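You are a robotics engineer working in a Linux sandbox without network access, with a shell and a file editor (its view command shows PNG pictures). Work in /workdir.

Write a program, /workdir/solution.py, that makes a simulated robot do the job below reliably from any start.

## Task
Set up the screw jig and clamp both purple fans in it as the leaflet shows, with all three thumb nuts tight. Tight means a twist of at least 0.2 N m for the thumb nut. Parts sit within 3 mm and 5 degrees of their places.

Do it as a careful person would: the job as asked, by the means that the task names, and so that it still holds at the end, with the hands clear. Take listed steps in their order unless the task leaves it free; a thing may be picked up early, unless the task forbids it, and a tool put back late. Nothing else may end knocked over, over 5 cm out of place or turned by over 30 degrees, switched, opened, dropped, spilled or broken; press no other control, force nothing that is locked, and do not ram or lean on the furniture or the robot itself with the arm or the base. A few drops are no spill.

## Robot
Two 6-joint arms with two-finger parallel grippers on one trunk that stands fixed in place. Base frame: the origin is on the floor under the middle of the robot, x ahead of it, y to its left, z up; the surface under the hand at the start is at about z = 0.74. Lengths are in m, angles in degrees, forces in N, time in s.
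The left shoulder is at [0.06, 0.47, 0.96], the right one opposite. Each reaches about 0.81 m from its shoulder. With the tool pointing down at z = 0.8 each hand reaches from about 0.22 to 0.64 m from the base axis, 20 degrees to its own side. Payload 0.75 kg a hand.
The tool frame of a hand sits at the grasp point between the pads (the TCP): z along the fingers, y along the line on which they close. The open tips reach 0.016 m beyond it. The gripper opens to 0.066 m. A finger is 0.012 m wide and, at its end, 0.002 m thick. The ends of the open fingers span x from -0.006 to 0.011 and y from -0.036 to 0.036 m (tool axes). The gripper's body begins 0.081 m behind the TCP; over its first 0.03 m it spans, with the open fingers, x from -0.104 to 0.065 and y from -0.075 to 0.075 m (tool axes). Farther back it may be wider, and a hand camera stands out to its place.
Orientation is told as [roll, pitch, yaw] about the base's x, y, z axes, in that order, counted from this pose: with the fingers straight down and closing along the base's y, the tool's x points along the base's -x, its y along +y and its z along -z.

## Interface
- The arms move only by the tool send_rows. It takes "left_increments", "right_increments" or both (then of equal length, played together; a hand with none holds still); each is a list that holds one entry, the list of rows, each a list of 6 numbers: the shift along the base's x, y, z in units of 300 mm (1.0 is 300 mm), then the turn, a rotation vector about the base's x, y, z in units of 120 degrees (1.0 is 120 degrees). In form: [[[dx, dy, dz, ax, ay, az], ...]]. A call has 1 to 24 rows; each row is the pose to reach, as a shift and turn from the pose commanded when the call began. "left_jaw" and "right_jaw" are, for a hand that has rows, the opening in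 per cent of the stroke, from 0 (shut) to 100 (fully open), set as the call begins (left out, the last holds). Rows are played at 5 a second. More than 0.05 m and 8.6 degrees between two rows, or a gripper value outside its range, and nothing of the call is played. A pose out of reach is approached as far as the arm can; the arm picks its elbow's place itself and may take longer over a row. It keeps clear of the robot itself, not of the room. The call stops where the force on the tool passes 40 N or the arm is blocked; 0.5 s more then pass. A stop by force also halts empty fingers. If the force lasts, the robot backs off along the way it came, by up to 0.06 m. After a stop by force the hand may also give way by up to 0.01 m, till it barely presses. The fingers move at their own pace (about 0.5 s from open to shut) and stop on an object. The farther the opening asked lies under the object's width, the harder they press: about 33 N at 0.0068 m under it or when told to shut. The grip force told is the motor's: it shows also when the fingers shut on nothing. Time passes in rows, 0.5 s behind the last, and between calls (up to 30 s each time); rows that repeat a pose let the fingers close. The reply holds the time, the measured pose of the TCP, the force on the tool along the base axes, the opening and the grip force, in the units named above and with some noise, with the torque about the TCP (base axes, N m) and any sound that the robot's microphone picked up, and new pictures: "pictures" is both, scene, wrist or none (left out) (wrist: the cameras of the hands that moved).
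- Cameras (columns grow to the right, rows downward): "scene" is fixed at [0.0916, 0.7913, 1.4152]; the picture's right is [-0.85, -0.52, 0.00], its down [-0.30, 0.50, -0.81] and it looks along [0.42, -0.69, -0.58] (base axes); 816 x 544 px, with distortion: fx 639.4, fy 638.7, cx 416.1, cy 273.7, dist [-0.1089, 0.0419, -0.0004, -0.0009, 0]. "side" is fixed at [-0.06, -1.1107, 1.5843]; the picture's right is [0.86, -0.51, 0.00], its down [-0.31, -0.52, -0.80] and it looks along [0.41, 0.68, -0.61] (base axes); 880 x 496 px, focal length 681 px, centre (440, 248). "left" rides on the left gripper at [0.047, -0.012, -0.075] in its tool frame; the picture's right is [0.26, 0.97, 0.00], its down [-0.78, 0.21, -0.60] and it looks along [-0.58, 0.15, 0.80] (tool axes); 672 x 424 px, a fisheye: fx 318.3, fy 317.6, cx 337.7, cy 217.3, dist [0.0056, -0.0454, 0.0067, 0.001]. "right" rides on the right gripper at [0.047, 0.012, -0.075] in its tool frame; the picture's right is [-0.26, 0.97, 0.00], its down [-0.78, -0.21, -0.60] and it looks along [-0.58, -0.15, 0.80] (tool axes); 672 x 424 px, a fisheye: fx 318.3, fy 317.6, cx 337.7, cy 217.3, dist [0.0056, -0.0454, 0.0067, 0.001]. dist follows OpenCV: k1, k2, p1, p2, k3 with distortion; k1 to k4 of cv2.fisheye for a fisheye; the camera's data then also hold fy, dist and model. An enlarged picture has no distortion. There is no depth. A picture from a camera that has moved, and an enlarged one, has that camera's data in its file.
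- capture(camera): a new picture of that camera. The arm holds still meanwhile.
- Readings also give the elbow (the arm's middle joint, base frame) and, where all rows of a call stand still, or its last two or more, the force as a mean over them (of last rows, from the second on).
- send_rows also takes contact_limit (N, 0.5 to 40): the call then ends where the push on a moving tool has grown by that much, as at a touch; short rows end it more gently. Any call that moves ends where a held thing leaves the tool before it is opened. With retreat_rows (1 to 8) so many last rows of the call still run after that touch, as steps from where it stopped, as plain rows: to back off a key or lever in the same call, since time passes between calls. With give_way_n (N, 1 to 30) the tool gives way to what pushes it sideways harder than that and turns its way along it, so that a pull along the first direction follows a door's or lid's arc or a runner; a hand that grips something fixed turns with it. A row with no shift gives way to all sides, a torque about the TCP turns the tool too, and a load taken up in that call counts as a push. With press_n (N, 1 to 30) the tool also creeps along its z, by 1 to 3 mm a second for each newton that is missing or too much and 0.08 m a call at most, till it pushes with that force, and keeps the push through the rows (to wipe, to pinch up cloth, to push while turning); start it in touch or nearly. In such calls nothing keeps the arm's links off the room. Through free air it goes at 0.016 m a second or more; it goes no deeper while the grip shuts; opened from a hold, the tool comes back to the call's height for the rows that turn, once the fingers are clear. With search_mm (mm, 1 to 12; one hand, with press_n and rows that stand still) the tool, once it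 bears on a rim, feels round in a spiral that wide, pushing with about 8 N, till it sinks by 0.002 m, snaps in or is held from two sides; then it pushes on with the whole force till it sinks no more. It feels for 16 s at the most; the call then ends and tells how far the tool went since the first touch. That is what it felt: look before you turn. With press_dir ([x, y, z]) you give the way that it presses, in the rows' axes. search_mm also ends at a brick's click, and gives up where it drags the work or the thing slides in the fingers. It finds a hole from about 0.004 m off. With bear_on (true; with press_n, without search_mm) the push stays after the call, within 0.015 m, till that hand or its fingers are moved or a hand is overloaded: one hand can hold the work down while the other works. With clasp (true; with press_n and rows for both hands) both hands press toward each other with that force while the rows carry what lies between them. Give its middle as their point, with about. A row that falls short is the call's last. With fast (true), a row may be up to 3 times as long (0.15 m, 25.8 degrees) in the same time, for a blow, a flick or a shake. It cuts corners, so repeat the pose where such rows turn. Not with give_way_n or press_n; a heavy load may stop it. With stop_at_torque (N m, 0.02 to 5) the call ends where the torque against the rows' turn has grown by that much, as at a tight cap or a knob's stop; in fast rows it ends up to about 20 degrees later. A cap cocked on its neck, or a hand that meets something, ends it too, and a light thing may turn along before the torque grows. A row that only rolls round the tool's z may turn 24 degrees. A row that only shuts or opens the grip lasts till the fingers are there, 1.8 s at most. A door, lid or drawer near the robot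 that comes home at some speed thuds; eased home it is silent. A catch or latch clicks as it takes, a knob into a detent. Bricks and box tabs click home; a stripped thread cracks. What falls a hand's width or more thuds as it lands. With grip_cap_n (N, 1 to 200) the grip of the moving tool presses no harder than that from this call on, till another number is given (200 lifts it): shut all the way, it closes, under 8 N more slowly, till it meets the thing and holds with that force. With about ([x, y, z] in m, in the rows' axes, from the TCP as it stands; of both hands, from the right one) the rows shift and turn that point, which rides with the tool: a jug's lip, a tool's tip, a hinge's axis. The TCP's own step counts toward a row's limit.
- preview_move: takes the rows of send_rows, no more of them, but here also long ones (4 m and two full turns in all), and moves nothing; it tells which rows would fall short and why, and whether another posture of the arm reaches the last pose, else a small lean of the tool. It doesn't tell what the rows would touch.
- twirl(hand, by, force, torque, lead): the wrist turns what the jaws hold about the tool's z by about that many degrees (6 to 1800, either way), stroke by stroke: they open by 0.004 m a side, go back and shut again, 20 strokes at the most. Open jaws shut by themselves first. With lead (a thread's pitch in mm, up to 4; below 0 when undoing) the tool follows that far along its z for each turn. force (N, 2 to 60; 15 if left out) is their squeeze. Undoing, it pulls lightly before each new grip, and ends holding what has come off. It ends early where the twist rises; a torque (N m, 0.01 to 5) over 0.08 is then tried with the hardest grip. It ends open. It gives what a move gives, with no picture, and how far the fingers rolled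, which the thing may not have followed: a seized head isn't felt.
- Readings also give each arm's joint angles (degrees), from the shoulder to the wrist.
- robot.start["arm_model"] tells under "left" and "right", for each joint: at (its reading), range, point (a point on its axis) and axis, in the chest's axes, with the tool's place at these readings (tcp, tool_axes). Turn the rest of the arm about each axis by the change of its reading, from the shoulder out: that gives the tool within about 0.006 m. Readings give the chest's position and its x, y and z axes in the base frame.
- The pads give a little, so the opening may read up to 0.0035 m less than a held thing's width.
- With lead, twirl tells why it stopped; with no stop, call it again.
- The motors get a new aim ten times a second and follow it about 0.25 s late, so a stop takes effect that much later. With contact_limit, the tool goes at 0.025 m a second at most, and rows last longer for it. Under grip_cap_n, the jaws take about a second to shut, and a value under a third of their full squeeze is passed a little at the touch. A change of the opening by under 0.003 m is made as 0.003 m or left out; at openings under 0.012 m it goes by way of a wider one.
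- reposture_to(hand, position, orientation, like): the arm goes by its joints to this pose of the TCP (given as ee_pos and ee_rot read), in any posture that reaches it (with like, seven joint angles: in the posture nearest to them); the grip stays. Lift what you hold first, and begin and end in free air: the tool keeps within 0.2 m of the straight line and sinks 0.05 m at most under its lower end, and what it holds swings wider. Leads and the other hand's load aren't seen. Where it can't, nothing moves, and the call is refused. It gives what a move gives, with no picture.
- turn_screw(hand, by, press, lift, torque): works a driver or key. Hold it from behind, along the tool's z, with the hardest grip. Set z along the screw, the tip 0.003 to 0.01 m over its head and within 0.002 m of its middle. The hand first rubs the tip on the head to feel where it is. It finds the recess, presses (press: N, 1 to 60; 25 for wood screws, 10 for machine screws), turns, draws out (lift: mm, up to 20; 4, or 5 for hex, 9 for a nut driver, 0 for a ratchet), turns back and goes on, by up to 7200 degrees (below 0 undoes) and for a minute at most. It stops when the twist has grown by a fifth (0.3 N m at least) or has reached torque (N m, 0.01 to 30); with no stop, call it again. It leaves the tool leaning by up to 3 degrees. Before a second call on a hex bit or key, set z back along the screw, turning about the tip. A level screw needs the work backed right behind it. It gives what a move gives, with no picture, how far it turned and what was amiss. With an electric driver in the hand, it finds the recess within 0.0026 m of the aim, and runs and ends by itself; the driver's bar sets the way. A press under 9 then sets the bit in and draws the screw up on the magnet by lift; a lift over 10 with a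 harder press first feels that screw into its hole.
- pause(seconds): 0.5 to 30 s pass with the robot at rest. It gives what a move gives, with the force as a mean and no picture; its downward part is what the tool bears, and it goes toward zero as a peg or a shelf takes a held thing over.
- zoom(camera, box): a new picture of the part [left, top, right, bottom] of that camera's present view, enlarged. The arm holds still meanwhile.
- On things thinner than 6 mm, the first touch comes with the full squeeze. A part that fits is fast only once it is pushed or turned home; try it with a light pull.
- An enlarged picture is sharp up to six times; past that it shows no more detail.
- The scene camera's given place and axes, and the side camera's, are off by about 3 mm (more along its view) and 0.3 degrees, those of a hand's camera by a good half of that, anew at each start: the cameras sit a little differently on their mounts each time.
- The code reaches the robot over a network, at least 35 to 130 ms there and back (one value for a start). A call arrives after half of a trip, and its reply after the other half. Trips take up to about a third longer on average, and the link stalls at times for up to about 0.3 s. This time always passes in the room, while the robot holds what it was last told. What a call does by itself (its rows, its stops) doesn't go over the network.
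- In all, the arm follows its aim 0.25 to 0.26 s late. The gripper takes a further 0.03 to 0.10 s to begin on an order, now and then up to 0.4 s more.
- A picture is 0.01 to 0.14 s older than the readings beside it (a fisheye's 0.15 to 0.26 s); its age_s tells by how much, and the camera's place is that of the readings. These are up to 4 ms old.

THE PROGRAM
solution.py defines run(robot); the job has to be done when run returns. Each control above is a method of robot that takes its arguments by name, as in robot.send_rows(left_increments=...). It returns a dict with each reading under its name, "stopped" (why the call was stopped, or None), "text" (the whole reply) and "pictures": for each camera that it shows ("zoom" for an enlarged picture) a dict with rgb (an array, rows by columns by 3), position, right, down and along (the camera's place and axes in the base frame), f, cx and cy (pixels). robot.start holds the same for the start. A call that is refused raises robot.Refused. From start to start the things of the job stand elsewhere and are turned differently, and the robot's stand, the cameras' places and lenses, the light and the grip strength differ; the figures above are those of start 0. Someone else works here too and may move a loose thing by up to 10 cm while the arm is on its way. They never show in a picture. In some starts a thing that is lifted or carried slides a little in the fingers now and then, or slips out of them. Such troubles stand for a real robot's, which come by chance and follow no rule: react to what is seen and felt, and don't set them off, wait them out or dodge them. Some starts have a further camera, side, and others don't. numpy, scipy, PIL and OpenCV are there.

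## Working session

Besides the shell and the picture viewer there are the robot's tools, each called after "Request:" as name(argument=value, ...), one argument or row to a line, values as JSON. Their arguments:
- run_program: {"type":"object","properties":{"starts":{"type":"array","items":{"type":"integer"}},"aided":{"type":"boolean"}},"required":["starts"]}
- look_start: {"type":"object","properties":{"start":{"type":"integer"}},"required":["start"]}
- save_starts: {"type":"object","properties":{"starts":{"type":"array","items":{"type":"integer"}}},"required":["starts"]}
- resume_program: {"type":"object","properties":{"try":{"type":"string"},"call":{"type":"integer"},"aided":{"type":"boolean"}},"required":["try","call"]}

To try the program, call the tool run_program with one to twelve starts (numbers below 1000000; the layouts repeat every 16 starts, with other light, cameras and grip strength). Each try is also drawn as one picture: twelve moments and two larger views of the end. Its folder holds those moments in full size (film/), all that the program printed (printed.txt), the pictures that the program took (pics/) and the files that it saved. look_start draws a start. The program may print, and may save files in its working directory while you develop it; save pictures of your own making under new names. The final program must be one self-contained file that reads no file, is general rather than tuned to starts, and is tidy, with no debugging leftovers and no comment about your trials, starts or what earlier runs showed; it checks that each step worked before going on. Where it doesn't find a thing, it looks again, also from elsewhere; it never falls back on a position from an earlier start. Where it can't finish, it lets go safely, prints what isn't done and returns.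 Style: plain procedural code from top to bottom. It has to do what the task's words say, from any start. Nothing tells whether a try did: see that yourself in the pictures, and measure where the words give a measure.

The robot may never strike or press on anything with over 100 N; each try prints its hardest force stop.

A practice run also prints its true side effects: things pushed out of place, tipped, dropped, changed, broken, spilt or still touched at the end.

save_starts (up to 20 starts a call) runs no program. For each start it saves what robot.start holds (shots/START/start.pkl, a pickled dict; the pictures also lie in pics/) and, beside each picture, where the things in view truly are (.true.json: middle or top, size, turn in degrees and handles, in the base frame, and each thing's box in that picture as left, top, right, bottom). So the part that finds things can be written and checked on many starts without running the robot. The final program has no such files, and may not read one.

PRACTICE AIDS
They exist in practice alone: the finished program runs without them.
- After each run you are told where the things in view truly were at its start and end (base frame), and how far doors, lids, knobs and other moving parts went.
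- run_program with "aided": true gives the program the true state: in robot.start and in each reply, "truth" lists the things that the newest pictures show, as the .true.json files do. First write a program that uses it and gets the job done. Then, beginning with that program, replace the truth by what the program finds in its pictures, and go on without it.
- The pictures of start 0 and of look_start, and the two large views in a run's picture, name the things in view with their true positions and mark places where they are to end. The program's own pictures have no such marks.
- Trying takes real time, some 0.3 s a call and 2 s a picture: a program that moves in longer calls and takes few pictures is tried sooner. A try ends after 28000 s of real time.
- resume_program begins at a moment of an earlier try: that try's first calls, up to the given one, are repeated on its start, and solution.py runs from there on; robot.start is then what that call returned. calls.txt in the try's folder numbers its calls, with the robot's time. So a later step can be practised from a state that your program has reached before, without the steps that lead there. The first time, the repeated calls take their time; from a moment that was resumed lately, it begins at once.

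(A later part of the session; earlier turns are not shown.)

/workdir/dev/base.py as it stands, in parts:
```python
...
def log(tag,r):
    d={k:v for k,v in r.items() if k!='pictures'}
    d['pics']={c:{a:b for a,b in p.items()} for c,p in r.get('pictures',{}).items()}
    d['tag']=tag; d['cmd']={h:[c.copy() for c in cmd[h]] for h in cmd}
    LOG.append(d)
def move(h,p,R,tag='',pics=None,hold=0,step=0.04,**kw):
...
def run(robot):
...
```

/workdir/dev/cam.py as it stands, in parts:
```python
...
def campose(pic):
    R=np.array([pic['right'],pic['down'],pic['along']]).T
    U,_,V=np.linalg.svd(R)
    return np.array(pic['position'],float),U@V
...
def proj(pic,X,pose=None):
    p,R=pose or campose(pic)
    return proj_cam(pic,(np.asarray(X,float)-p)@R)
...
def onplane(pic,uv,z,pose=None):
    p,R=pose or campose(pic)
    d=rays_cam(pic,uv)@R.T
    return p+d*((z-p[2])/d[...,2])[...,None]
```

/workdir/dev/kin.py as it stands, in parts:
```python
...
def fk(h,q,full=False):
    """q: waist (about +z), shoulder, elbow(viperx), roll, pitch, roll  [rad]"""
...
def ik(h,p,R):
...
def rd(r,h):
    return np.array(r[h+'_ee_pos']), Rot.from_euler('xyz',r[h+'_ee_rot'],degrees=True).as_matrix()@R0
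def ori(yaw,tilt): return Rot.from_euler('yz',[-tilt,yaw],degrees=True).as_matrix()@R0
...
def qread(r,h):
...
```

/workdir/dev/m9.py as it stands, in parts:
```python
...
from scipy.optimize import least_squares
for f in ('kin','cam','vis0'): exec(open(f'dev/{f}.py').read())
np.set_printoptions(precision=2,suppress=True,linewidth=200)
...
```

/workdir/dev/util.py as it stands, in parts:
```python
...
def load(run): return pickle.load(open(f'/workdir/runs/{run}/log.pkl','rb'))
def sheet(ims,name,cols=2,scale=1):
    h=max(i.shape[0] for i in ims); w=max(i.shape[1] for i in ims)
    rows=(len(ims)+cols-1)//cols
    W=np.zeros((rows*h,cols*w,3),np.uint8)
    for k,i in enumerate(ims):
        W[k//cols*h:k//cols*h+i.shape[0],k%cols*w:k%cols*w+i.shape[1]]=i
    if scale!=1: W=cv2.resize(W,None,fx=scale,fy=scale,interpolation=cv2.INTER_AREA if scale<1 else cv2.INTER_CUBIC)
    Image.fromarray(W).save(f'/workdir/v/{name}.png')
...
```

View /workdir/v/a.png

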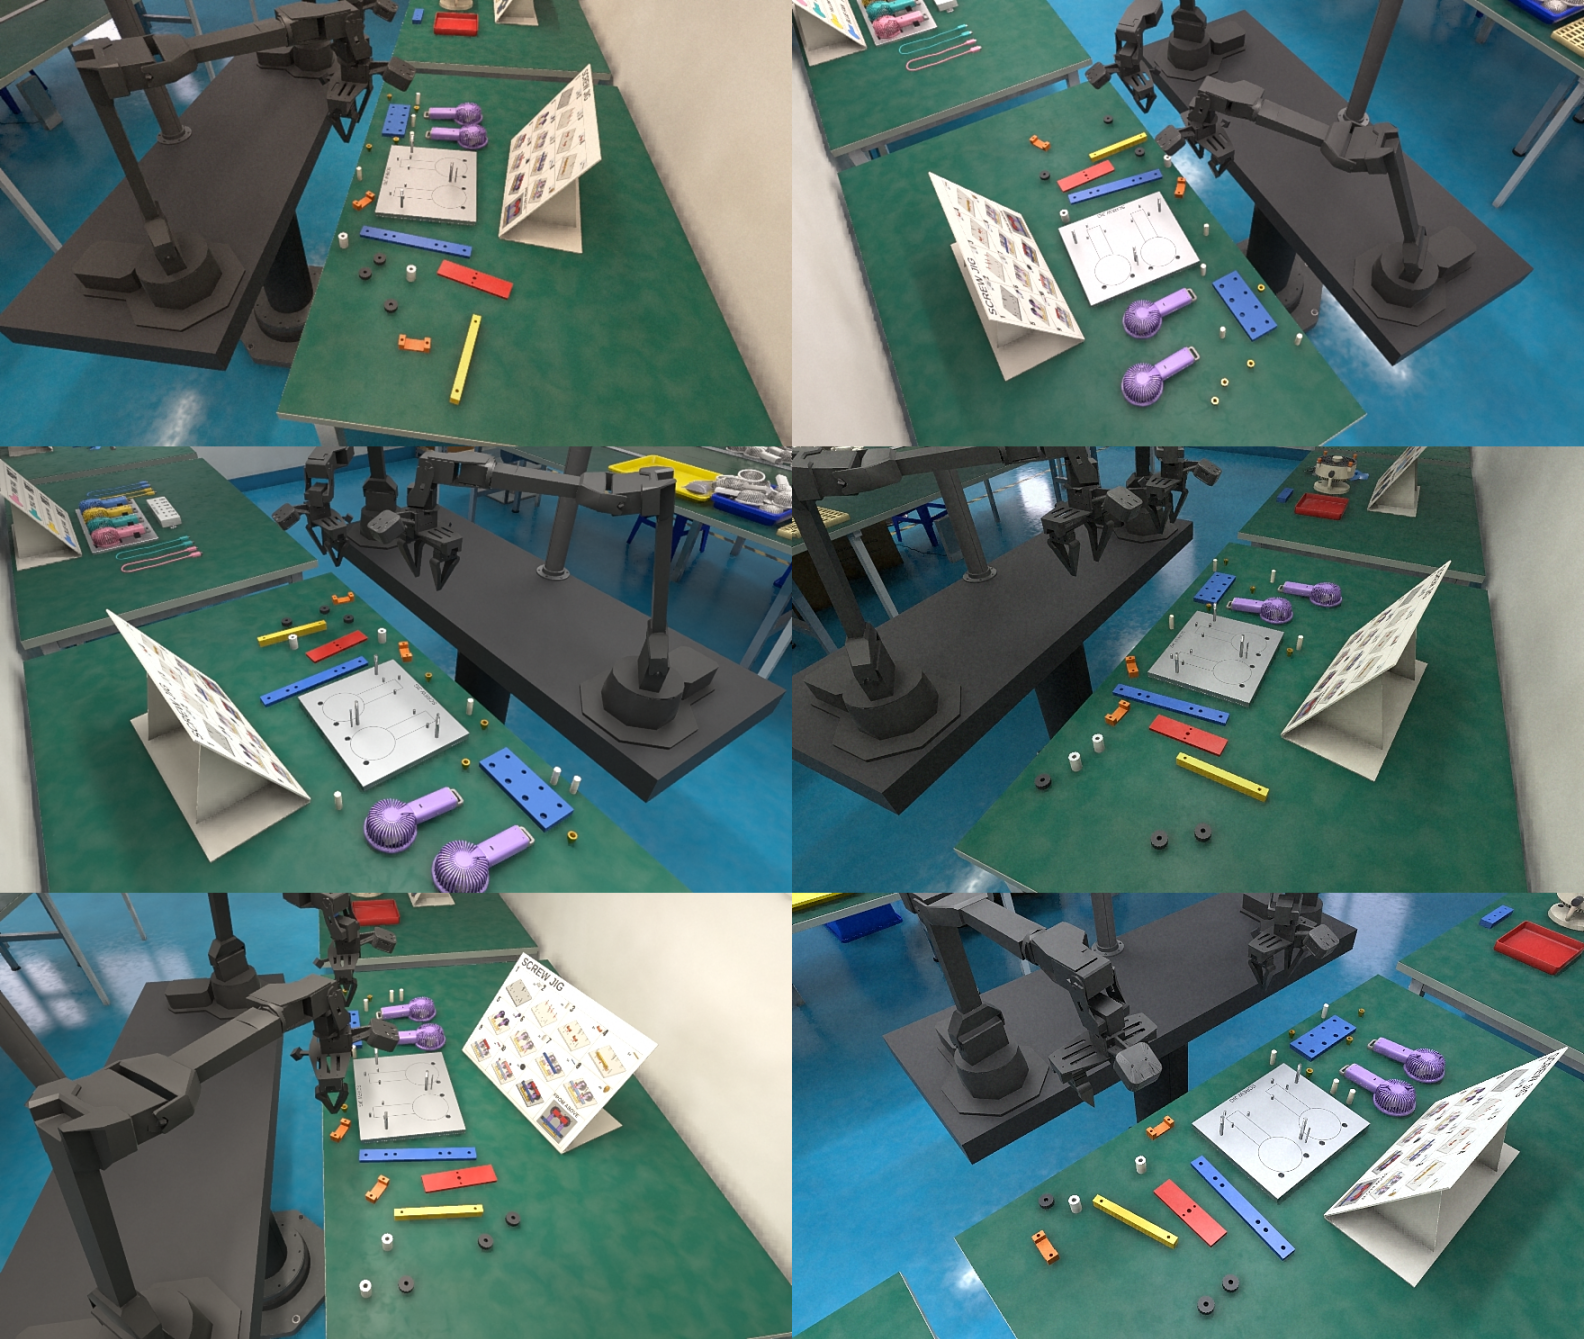

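```bash
cd /workdir; cat > dev/e8.py <<'E'
OFF={'left':np.radians([-2.3,0,0.7,5,-2.3,1]),'right':np.radians([1.4,-0.9,1.9,-2.2,-2.7,1])}
def true_move(h,p,R,tag,**kw):
    q=ik(h,np.array(p,float),R)
    if q is None: print('unreach',tag); return None
    return move(h,*fk(h,q-OFF[h]-np.radians([0,1.0,0.2,0,0.3,0])),tag,**kw)
def truecam(r,h):
    p,R=fk(h,qread(r,h)+OFF[h]); p0,R0_=rd(r,h); c,C=campose(r['pictures'][h]); D=R@R0_.T
    return p+D@(c-p0),D@C
def close(robot,h,X,half,az,tilt,dist,tag):
    R=ori(az,tilt); X=np.array(X,float); s=1 if h=='right' else -1
    d=R@np.array([-0.5,-0.13*s,0.85]); p=X-d*dist-R@np.array([0.047,0.012*s,-0.075])
    print(tag,p.round(3))
    true_move(h,[p[0],p[1],max(p[2]+0.02,0.88)],R,'via')
    r=true_move(h,p,R,(tag,'wide'),pics='wrist',hold=3)
    if r is None: return
    pic=r['pictures'][h]; uv=proj(pic,X,truecam(r,h)); w=max(40,half*318/dist)
    log(((tag,'zoom'),h),robot.zoom(camera=h,box=[int(max(0,uv[0]-w)),int(max(0,uv[1]-w)),int(min(671,uv[0]+w)),int(min(423,uv[1]+w))]))
    true_move(h,[p[0],p[1],max(p[2]+0.02,0.88)],R,'via')
def job(robot):
    S=robot.start['pictures']; pic=S['scene']
    P=np.array([0.42,-0.10,0.95]); d=P-pic['position']; d/=np.linalg.norm(d)
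    z=np.array([0,0,-1.]); z=z-d*(z@d); z/=np.linalg.norm(z)
    for k in range(3):
        x=-d if k==1 else np.cross(d*(1-k),z)
        R=np.array([x,np.cross(z,x),z]).T
        print(k,np.degrees(ik('right',P+z*0.04,R)).round())
        true_move('right',P+z*0.04,R,'via')
        r=true_move('right',P+z*0.04,R,'grip',hold=3,right_jaw=30)
        for X,half in ((P-z*0.05,0.2),(P,0.09)):
            uv=proj(pic,X); w=half*pic['f']/np.linalg.norm(X-pic['position']); hh=w*544/816
            log((('grip','zoom'),'scene'),robot.zoom(camera='scene',box=[int(uv[0]-w),int(max(0,uv[1]-hh)),int(uv[0]+w),int(uv[1]+hh)]))
    move('right',[0.25,-0.45,1.0],ori(0,0),right_jaw=100)
    for h,s in (('left',1),('right',-1)):
        true_move(h,[0.42,0.06*s,0.90],ori(-45*s,0),'via')
        for j in (100,70,40,15,0):
            true_move(h,[0.42,0.06*s,0.90],ori(-45*s,0),('jaw',j),pics='wrist',hold=5,**{h+'_jaw':j})
            if j in (40,0): log((('jawz',j),h),robot.zoom(camera=h,box=[236,90,436,290]))
        true_move(h,[0.42,0.06*s,0.92],ori(-45*s,0),'via',**{h+'_jaw':100})
        if h=='left':
            for az,t,dist in ((0,-20,0.22),(-80,0,0.2),(-90,30,0.21),(0,30,0.22)): close(robot,h,[0.55,0.36,0.76] if az<0 else [0.56,0.241,0.76],0.11,az,t,dist,'fan')
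            for az,t,dist in ((-45,-15,0.14),(-90,25,0.15)):
                close(robot,h,[0.314,0.029,0.76],0.03,az,t,dist,'pin'); close(robot,h,[0.34,0.17,0.75],0.02,az,t,dist,'bush')
            close(robot,h,[0.35,0.27,0.75],0.1,0,-20,0.22,'rack')
        else:
            for az,t,dist in ((20,-15,0.14),(20,35,0.15)):
                close(robot,h,[0.39,-0.437,0.756],0.03,az,t,dist,'sleeve'); close(robot,h,[0.347,-0.495,0.749],0.04,az,t,dist,'saddle')
                close(robot,h,onplane(S['side'],np.array([364,283.]),0.75),0.025,az+40,t,dist,'nut')
            for az,t in ((0,-15),(80,20)):
                close(robot,h,[0.449,-0.306,0.75],0.1,az,t,0.2,'tail'); close(robot,h,onplane(S['side'],np.array([538,260.]),0.748),0.09,az,t,0.2,'clamp'); close(robot,h,onplane(S['side'],np.array([465,248.]),0.75),0.14,az,t,0.25,'bridge')
        move(h,[0.25,s*0.55,1.05],ori(0,0),'away')
E
cat dev/kin.py dev/cam.py dev/base.py dev/e8.py > solution.py
cat > /tmp/dry.py <<'E'
exec(open('/workdir/solution.py').read())
class Rb:
    start=pickle.load(open('/workdir/shots/0/start.pkl','rb'))
    def send_rows(s,**k): return dict(s.start,stopped=None)
    def zoom(s,**k): return s.start
def true_move(h,p,R,tag,**kw):
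    if ik(h,np.array(p,float),R) is None: print('unreach',tag)
import os; os.chdir('/tmp'); run(Rb())
E
python /tmp/dry.py
```

```text
0 [  38.   31.  -13.   27.   66. -172.]
1 [ 38.  31. -13.  27.  66.  98.]
2 [ 38.  31. -13.  27.  66.   8.]
fan [0.539 0.224 0.887]
unreach via
unreach ('fan', 'wide')
fan [0.527 0.41  0.855]
fan [0.535 0.462 0.821]
fan [0.449 0.224 0.825]
pin [0.302 0.032 0.808]
bush [0.328 0.173 0.798]
pin [0.306 0.077 0.796]
bush [0.332 0.218 0.786]
rack [0.329 0.253 0.877]
sleeve [ 0.378 -0.435  0.804]
saddle [ 0.335 -0.493  0.797]
nut [ 0.309 -0.195  0.798]
sleeve [ 0.338 -0.448  0.783]
saddle [ 0.295 -0.506  0.776]
nut [ 0.287 -0.231  0.777]
tail [ 0.422 -0.292  0.855]
clamp [ 0.621 -0.285  0.853]
unreach via
unreach ('clamp', 'wide')
bridge [ 0.503 -0.174  0.903]
tail [ 0.421 -0.385  0.821]
clamp [ 0.62  -0.378  0.819]
bridge [ 0.502 -0.309  0.853]
real 1798317445.1686175 0.016675710678100586
```

```bash
cd /workdir; sed -i 's/((0,-20,0.22),(-80,0,0.2)/((0,0,0.2),(-80,0,0.2)/; s/for az,t in ((0,-15),(80,20))/for az,t in ((0,5),(80,20))/; s/    print(tag,p.round(3))//' dev/e8.py; cat dev/kin.py dev/cam.py dev/base.py dev/e8.py > solution.py; python /tmp/dry.py
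```

```text
0 [  38.   31.  -13.   27.   66. -172.]
1 [ 38.  31. -13.  27.  66.  98.]
2 [ 38.  31. -13.  27.  66.   8.]
real 1798317451.2663703 0.009882211685180664
```

Request:
run_program(
  starts=[0],
  aided=true,
)

```text
start 0: the program ran to its end; ended at 158 s after 117 calls; force stops 0; side effects: none; picture: runs/008_start0/film.png
truly, at the start (base frame, m): jig plate middle [0.495, 0.0, 0.781], turned -90.0 degrees; locating pin middle [0.548, 0.468, 0.76], turned 149.0 degrees; guide bush middle [0.34, 0.17, 0.75], turned 151.0 degrees; locating pin middle [0.314, 0.029, 0.76], turned -155.0 degrees; guide bush middle [0.425, 0.279, 0.75], turned 39.0 degrees; locating pin middle [0.593, 0.438, 0.76], turned 56.0 degrees; guide bush middle [0.302, 0.292, 0.75], turned 91.0 degrees; locating pin middle [0.342, 0.08, 0.76], turned -16.0 degrees; guide bush middle [0.422, 0.181, 0.75], turned -6.0 degrees; handle saddle middle [0.311, -0.113, 0.749], turned 21.0 degrees; purple hand fan middle [0.56, 0.241, 0.761], turned -91.0 degrees; spacer sleeve middle [0.39, -0.437, 0.756], turned -13.0 degrees; handle saddle middle [0.347, -0.495, 0.749], turned 120.0 degrees; purple hand fan middle [0.55, 0.36, 0.761], turned -90.0 degrees; spacer sleeve middle [0.546, -0.443, 0.756], turned 153.0 degrees; tail stop middle [0.449, -0.306, 0.75], turned -5.0 degrees
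truly, at the end (base frame, m): jig plate middle [0.495, 0.0, 0.781], turned -90.0 degrees; locating pin middle [0.548, 0.468, 0.76], turned 149.0 degrees; guide bush middle [0.34, 0.17, 0.75], turned 151.0 degrees; locating pin middle [0.314, 0.029, 0.76], turned -155.0 degrees; guide bush middle [0.425, 0.279, 0.75], turned 39.0 degrees; locating pin middle [0.593, 0.438, 0.76], turned 56.0 degrees; guide bush middle [0.302, 0.292, 0.75], turned 91.0 degrees; locating pin middle [0.342, 0.08, 0.76], turned -16.0 degrees; guide bush middle [0.422, 0.181, 0.75], turned -6.0 degrees; handle saddle middle [0.311, -0.113, 0.749], turned 21.0 degrees; purple hand fan middle [0.56, 0.241, 0.761], turned -91.0 degrees; spacer sleeve middle [0.39, -0.437, 0.756], turned -13.0 degrees; handle saddle middle [0.347, -0.495, 0.749], turned 120.0 degrees; purple hand fan middle [0.55, 0.36, 0.761], turned -90.0 degrees; spacer sleeve middle [0.546, -0.443, 0.756], turned 153.0 degrees; tail stop middle [0.449, -0.306, 0.75], turned -5.0 degrees
0 [  38.   31.  -13.   27.   66. -172.]
1 [ 38.  31. -13.  27.  66.  98.]
2 [ 38.  31. -13.  27.  66.   8.]
real 1798317490.2979634 211.45147228240967
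```

```bash
cd /workdir; cat > /tmp/a.py <<'E'
exec(open('dev/util.py').read())
L=load('008_start0')
g=lambda f:[list(l['pics'].values())[0]['rgb'] for l in L if l['pics'] and f(l['tag'][0])]
gam=lambda im:(255*(im/255.)**0.6).astype(np.uint8)
sheet([gam(i) for i in g(lambda t:t==('grip','zoom'))],'a',2,1)
sheet([gam(i) for i in g(lambda t:t[0]=='jawz')],'b',2,0.9)
sheet(g(lambda t:t[0] in('pin','bush','sleeve','nut','saddle','fan') and t[1]=='zoom'),'c',4,0.7)
print([ (l['tag'],l['left_grip_width'],l['right_grip_width']) for l in L if l['tag'][0][0]=='jaw'])
print(L[-3]['text'])
E
python /tmp/a.py
```

```text
Traceback (most recent call last):
  File "/tmp/a.py", line 8, in <module>
    print([ (l['tag'],l['left_grip_width'],l['right_grip_width']) for l in L if l['tag'][0][0]=='jaw'])
                                                                                ~~~~~~~~~~~^^^
IndexError: string index out of range
```

View /workdir/v/a.png

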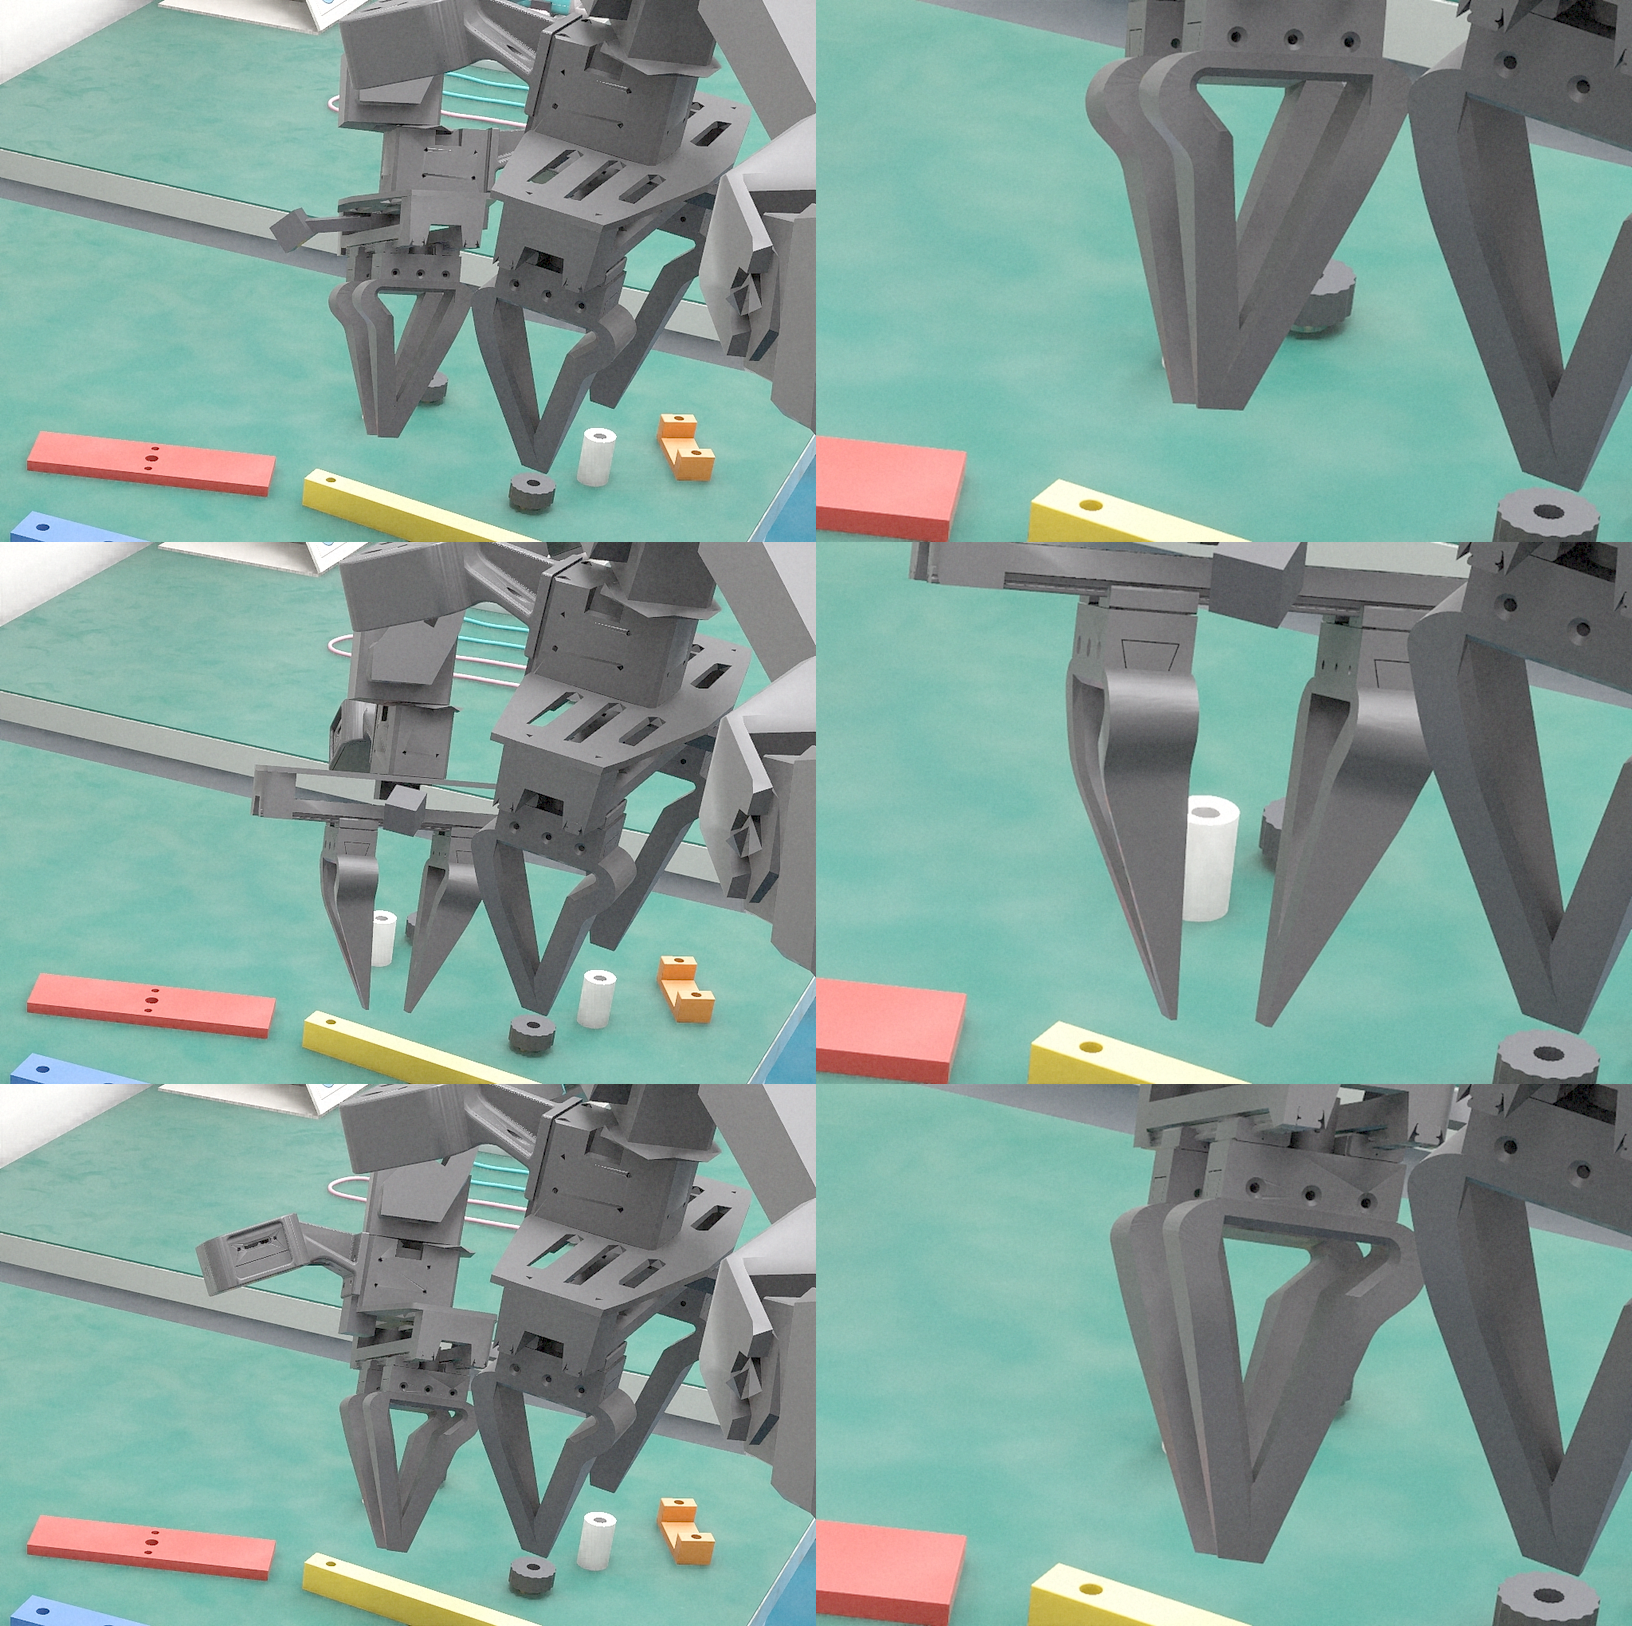

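View /workdir/v/b.png

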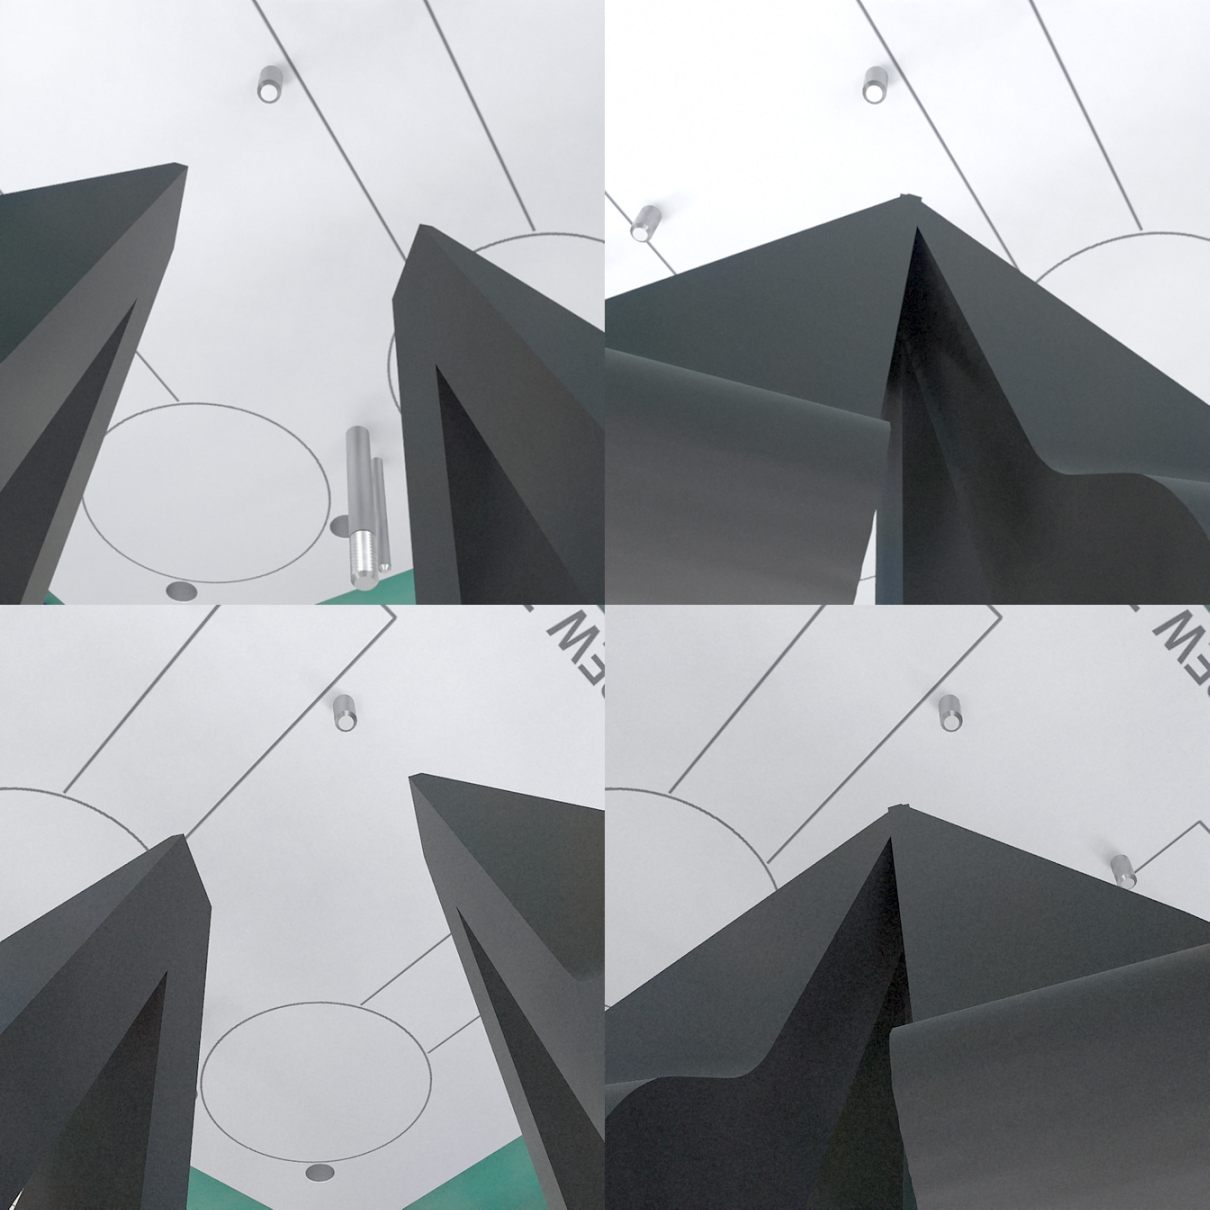

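View /workdir/v/c.png

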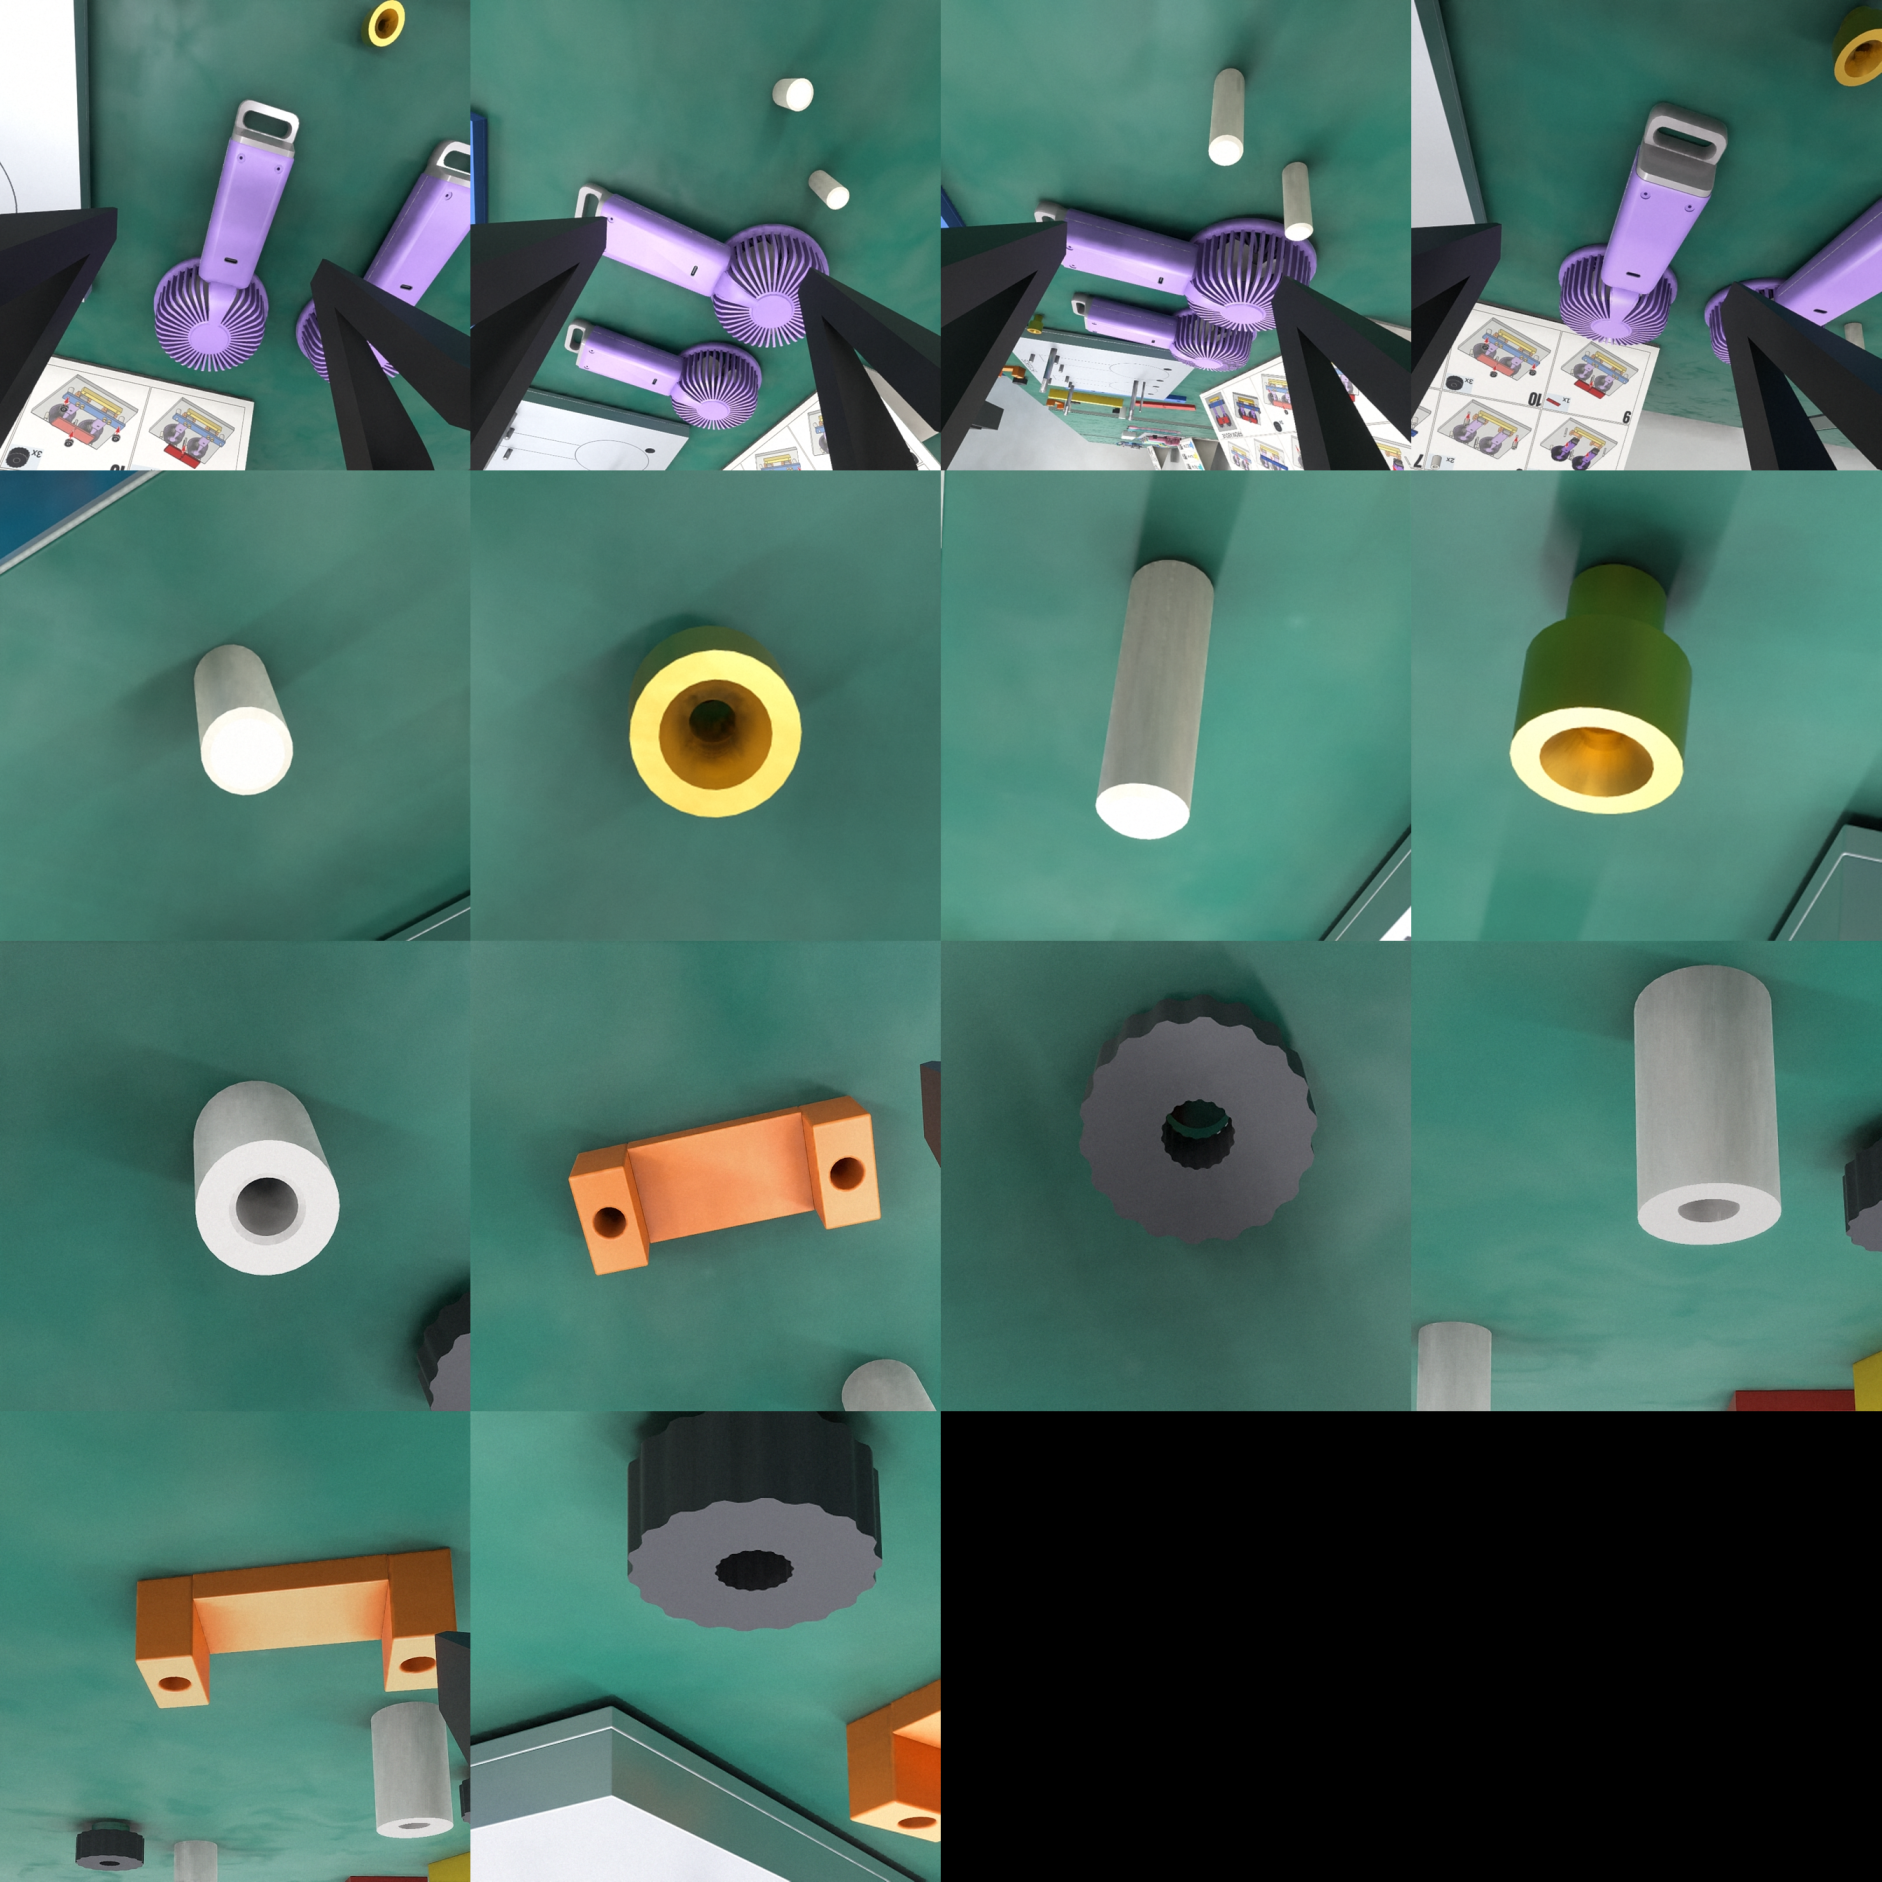

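```bash
cd /workdir; cat > dev/m11.py <<'E'
import sys; sys.path.insert(0,'dev')
from util import *
for f in ('kin','cam','vis0'): exec(open(f'dev/{f}.py').read())
np.set_printoptions(precision=1,suppress=True,linewidth=200)
OFF={'left':np.radians([-2.3,0,0.7,5,-2.3,1]),'right':np.radians([1.4,-0.9,1.9,-2.2,-2.7,1])}
L=load('008_start0')
print([(l['tag'][0][1],l[l['tag'][1]+'_grip_width']) for l in L if l['tag'][0][:1]==('jaw',)])
print(L[-3]['text'][:1500])
G=[l for l in L if l['tag'][0]==('grip','zoom')]; M=[l for l in L if l['tag'][0]=='grip']
ims=[]
for k,(pl,off) in enumerate((('xz',-0.0),('yz',0.0),('xz',0.0))):
    p,R=fk('right',qread(M[k],'right')+OFF['right']); pic=G[2*k]['pics']['zoom']
    print(M[k]['right_grip_width'],R.T@(pic['position']-p))
    s=3.; a,z=np.meshgrid(np.arange(-125,90,1/s),np.arange(-230,30,1/s))
    X=np.stack([a,0*a,z] if pl=='xz' else [0*a,a,z],-1)/1000
    uv=proj(pic,X@R.T+p).astype(np.float32); im=cv2.remap(pic['rgb'],uv[...,0],uv[...,1],cv2.INTER_CUBIC); im=(255*(im/255.)**0.6).astype(np.uint8)
    for v in range(-120,90,20): cv2.line(im,(int((v+125)*s),0),(int((v+125)*s),2000),(255,0,0)); cv2.putText(im,str(v),(int((v+125)*s),770),0,0.4,(255,255,0))
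    for v in range(-220,30,20): cv2.line(im,(0,int((v+230)*s)),(2000,int((v+230)*s)),(255,0,0)); cv2.putText(im,str(v),(0,int((v+230)*s)),0,0.4,(255,255,0))
    ims.append(im)
sheet(ims,'a',3)
E
python dev/m11.py
```

```text
[(100, 0.066), (70, 0.046), (40, 0.026), (15, 0.01), (0, 0.0), (100, 0.066), (70, 0.046), (40, 0.026), (15, 0.01), (0, 0.0)]
1.29 times; it has an f, cx and cy of its own
0.0198 [ 0.2 -1.  -0. ]
0.0198 [ 1.   0.2 -0.1]
0.0198 [-0.2  1.  -0. ]
```

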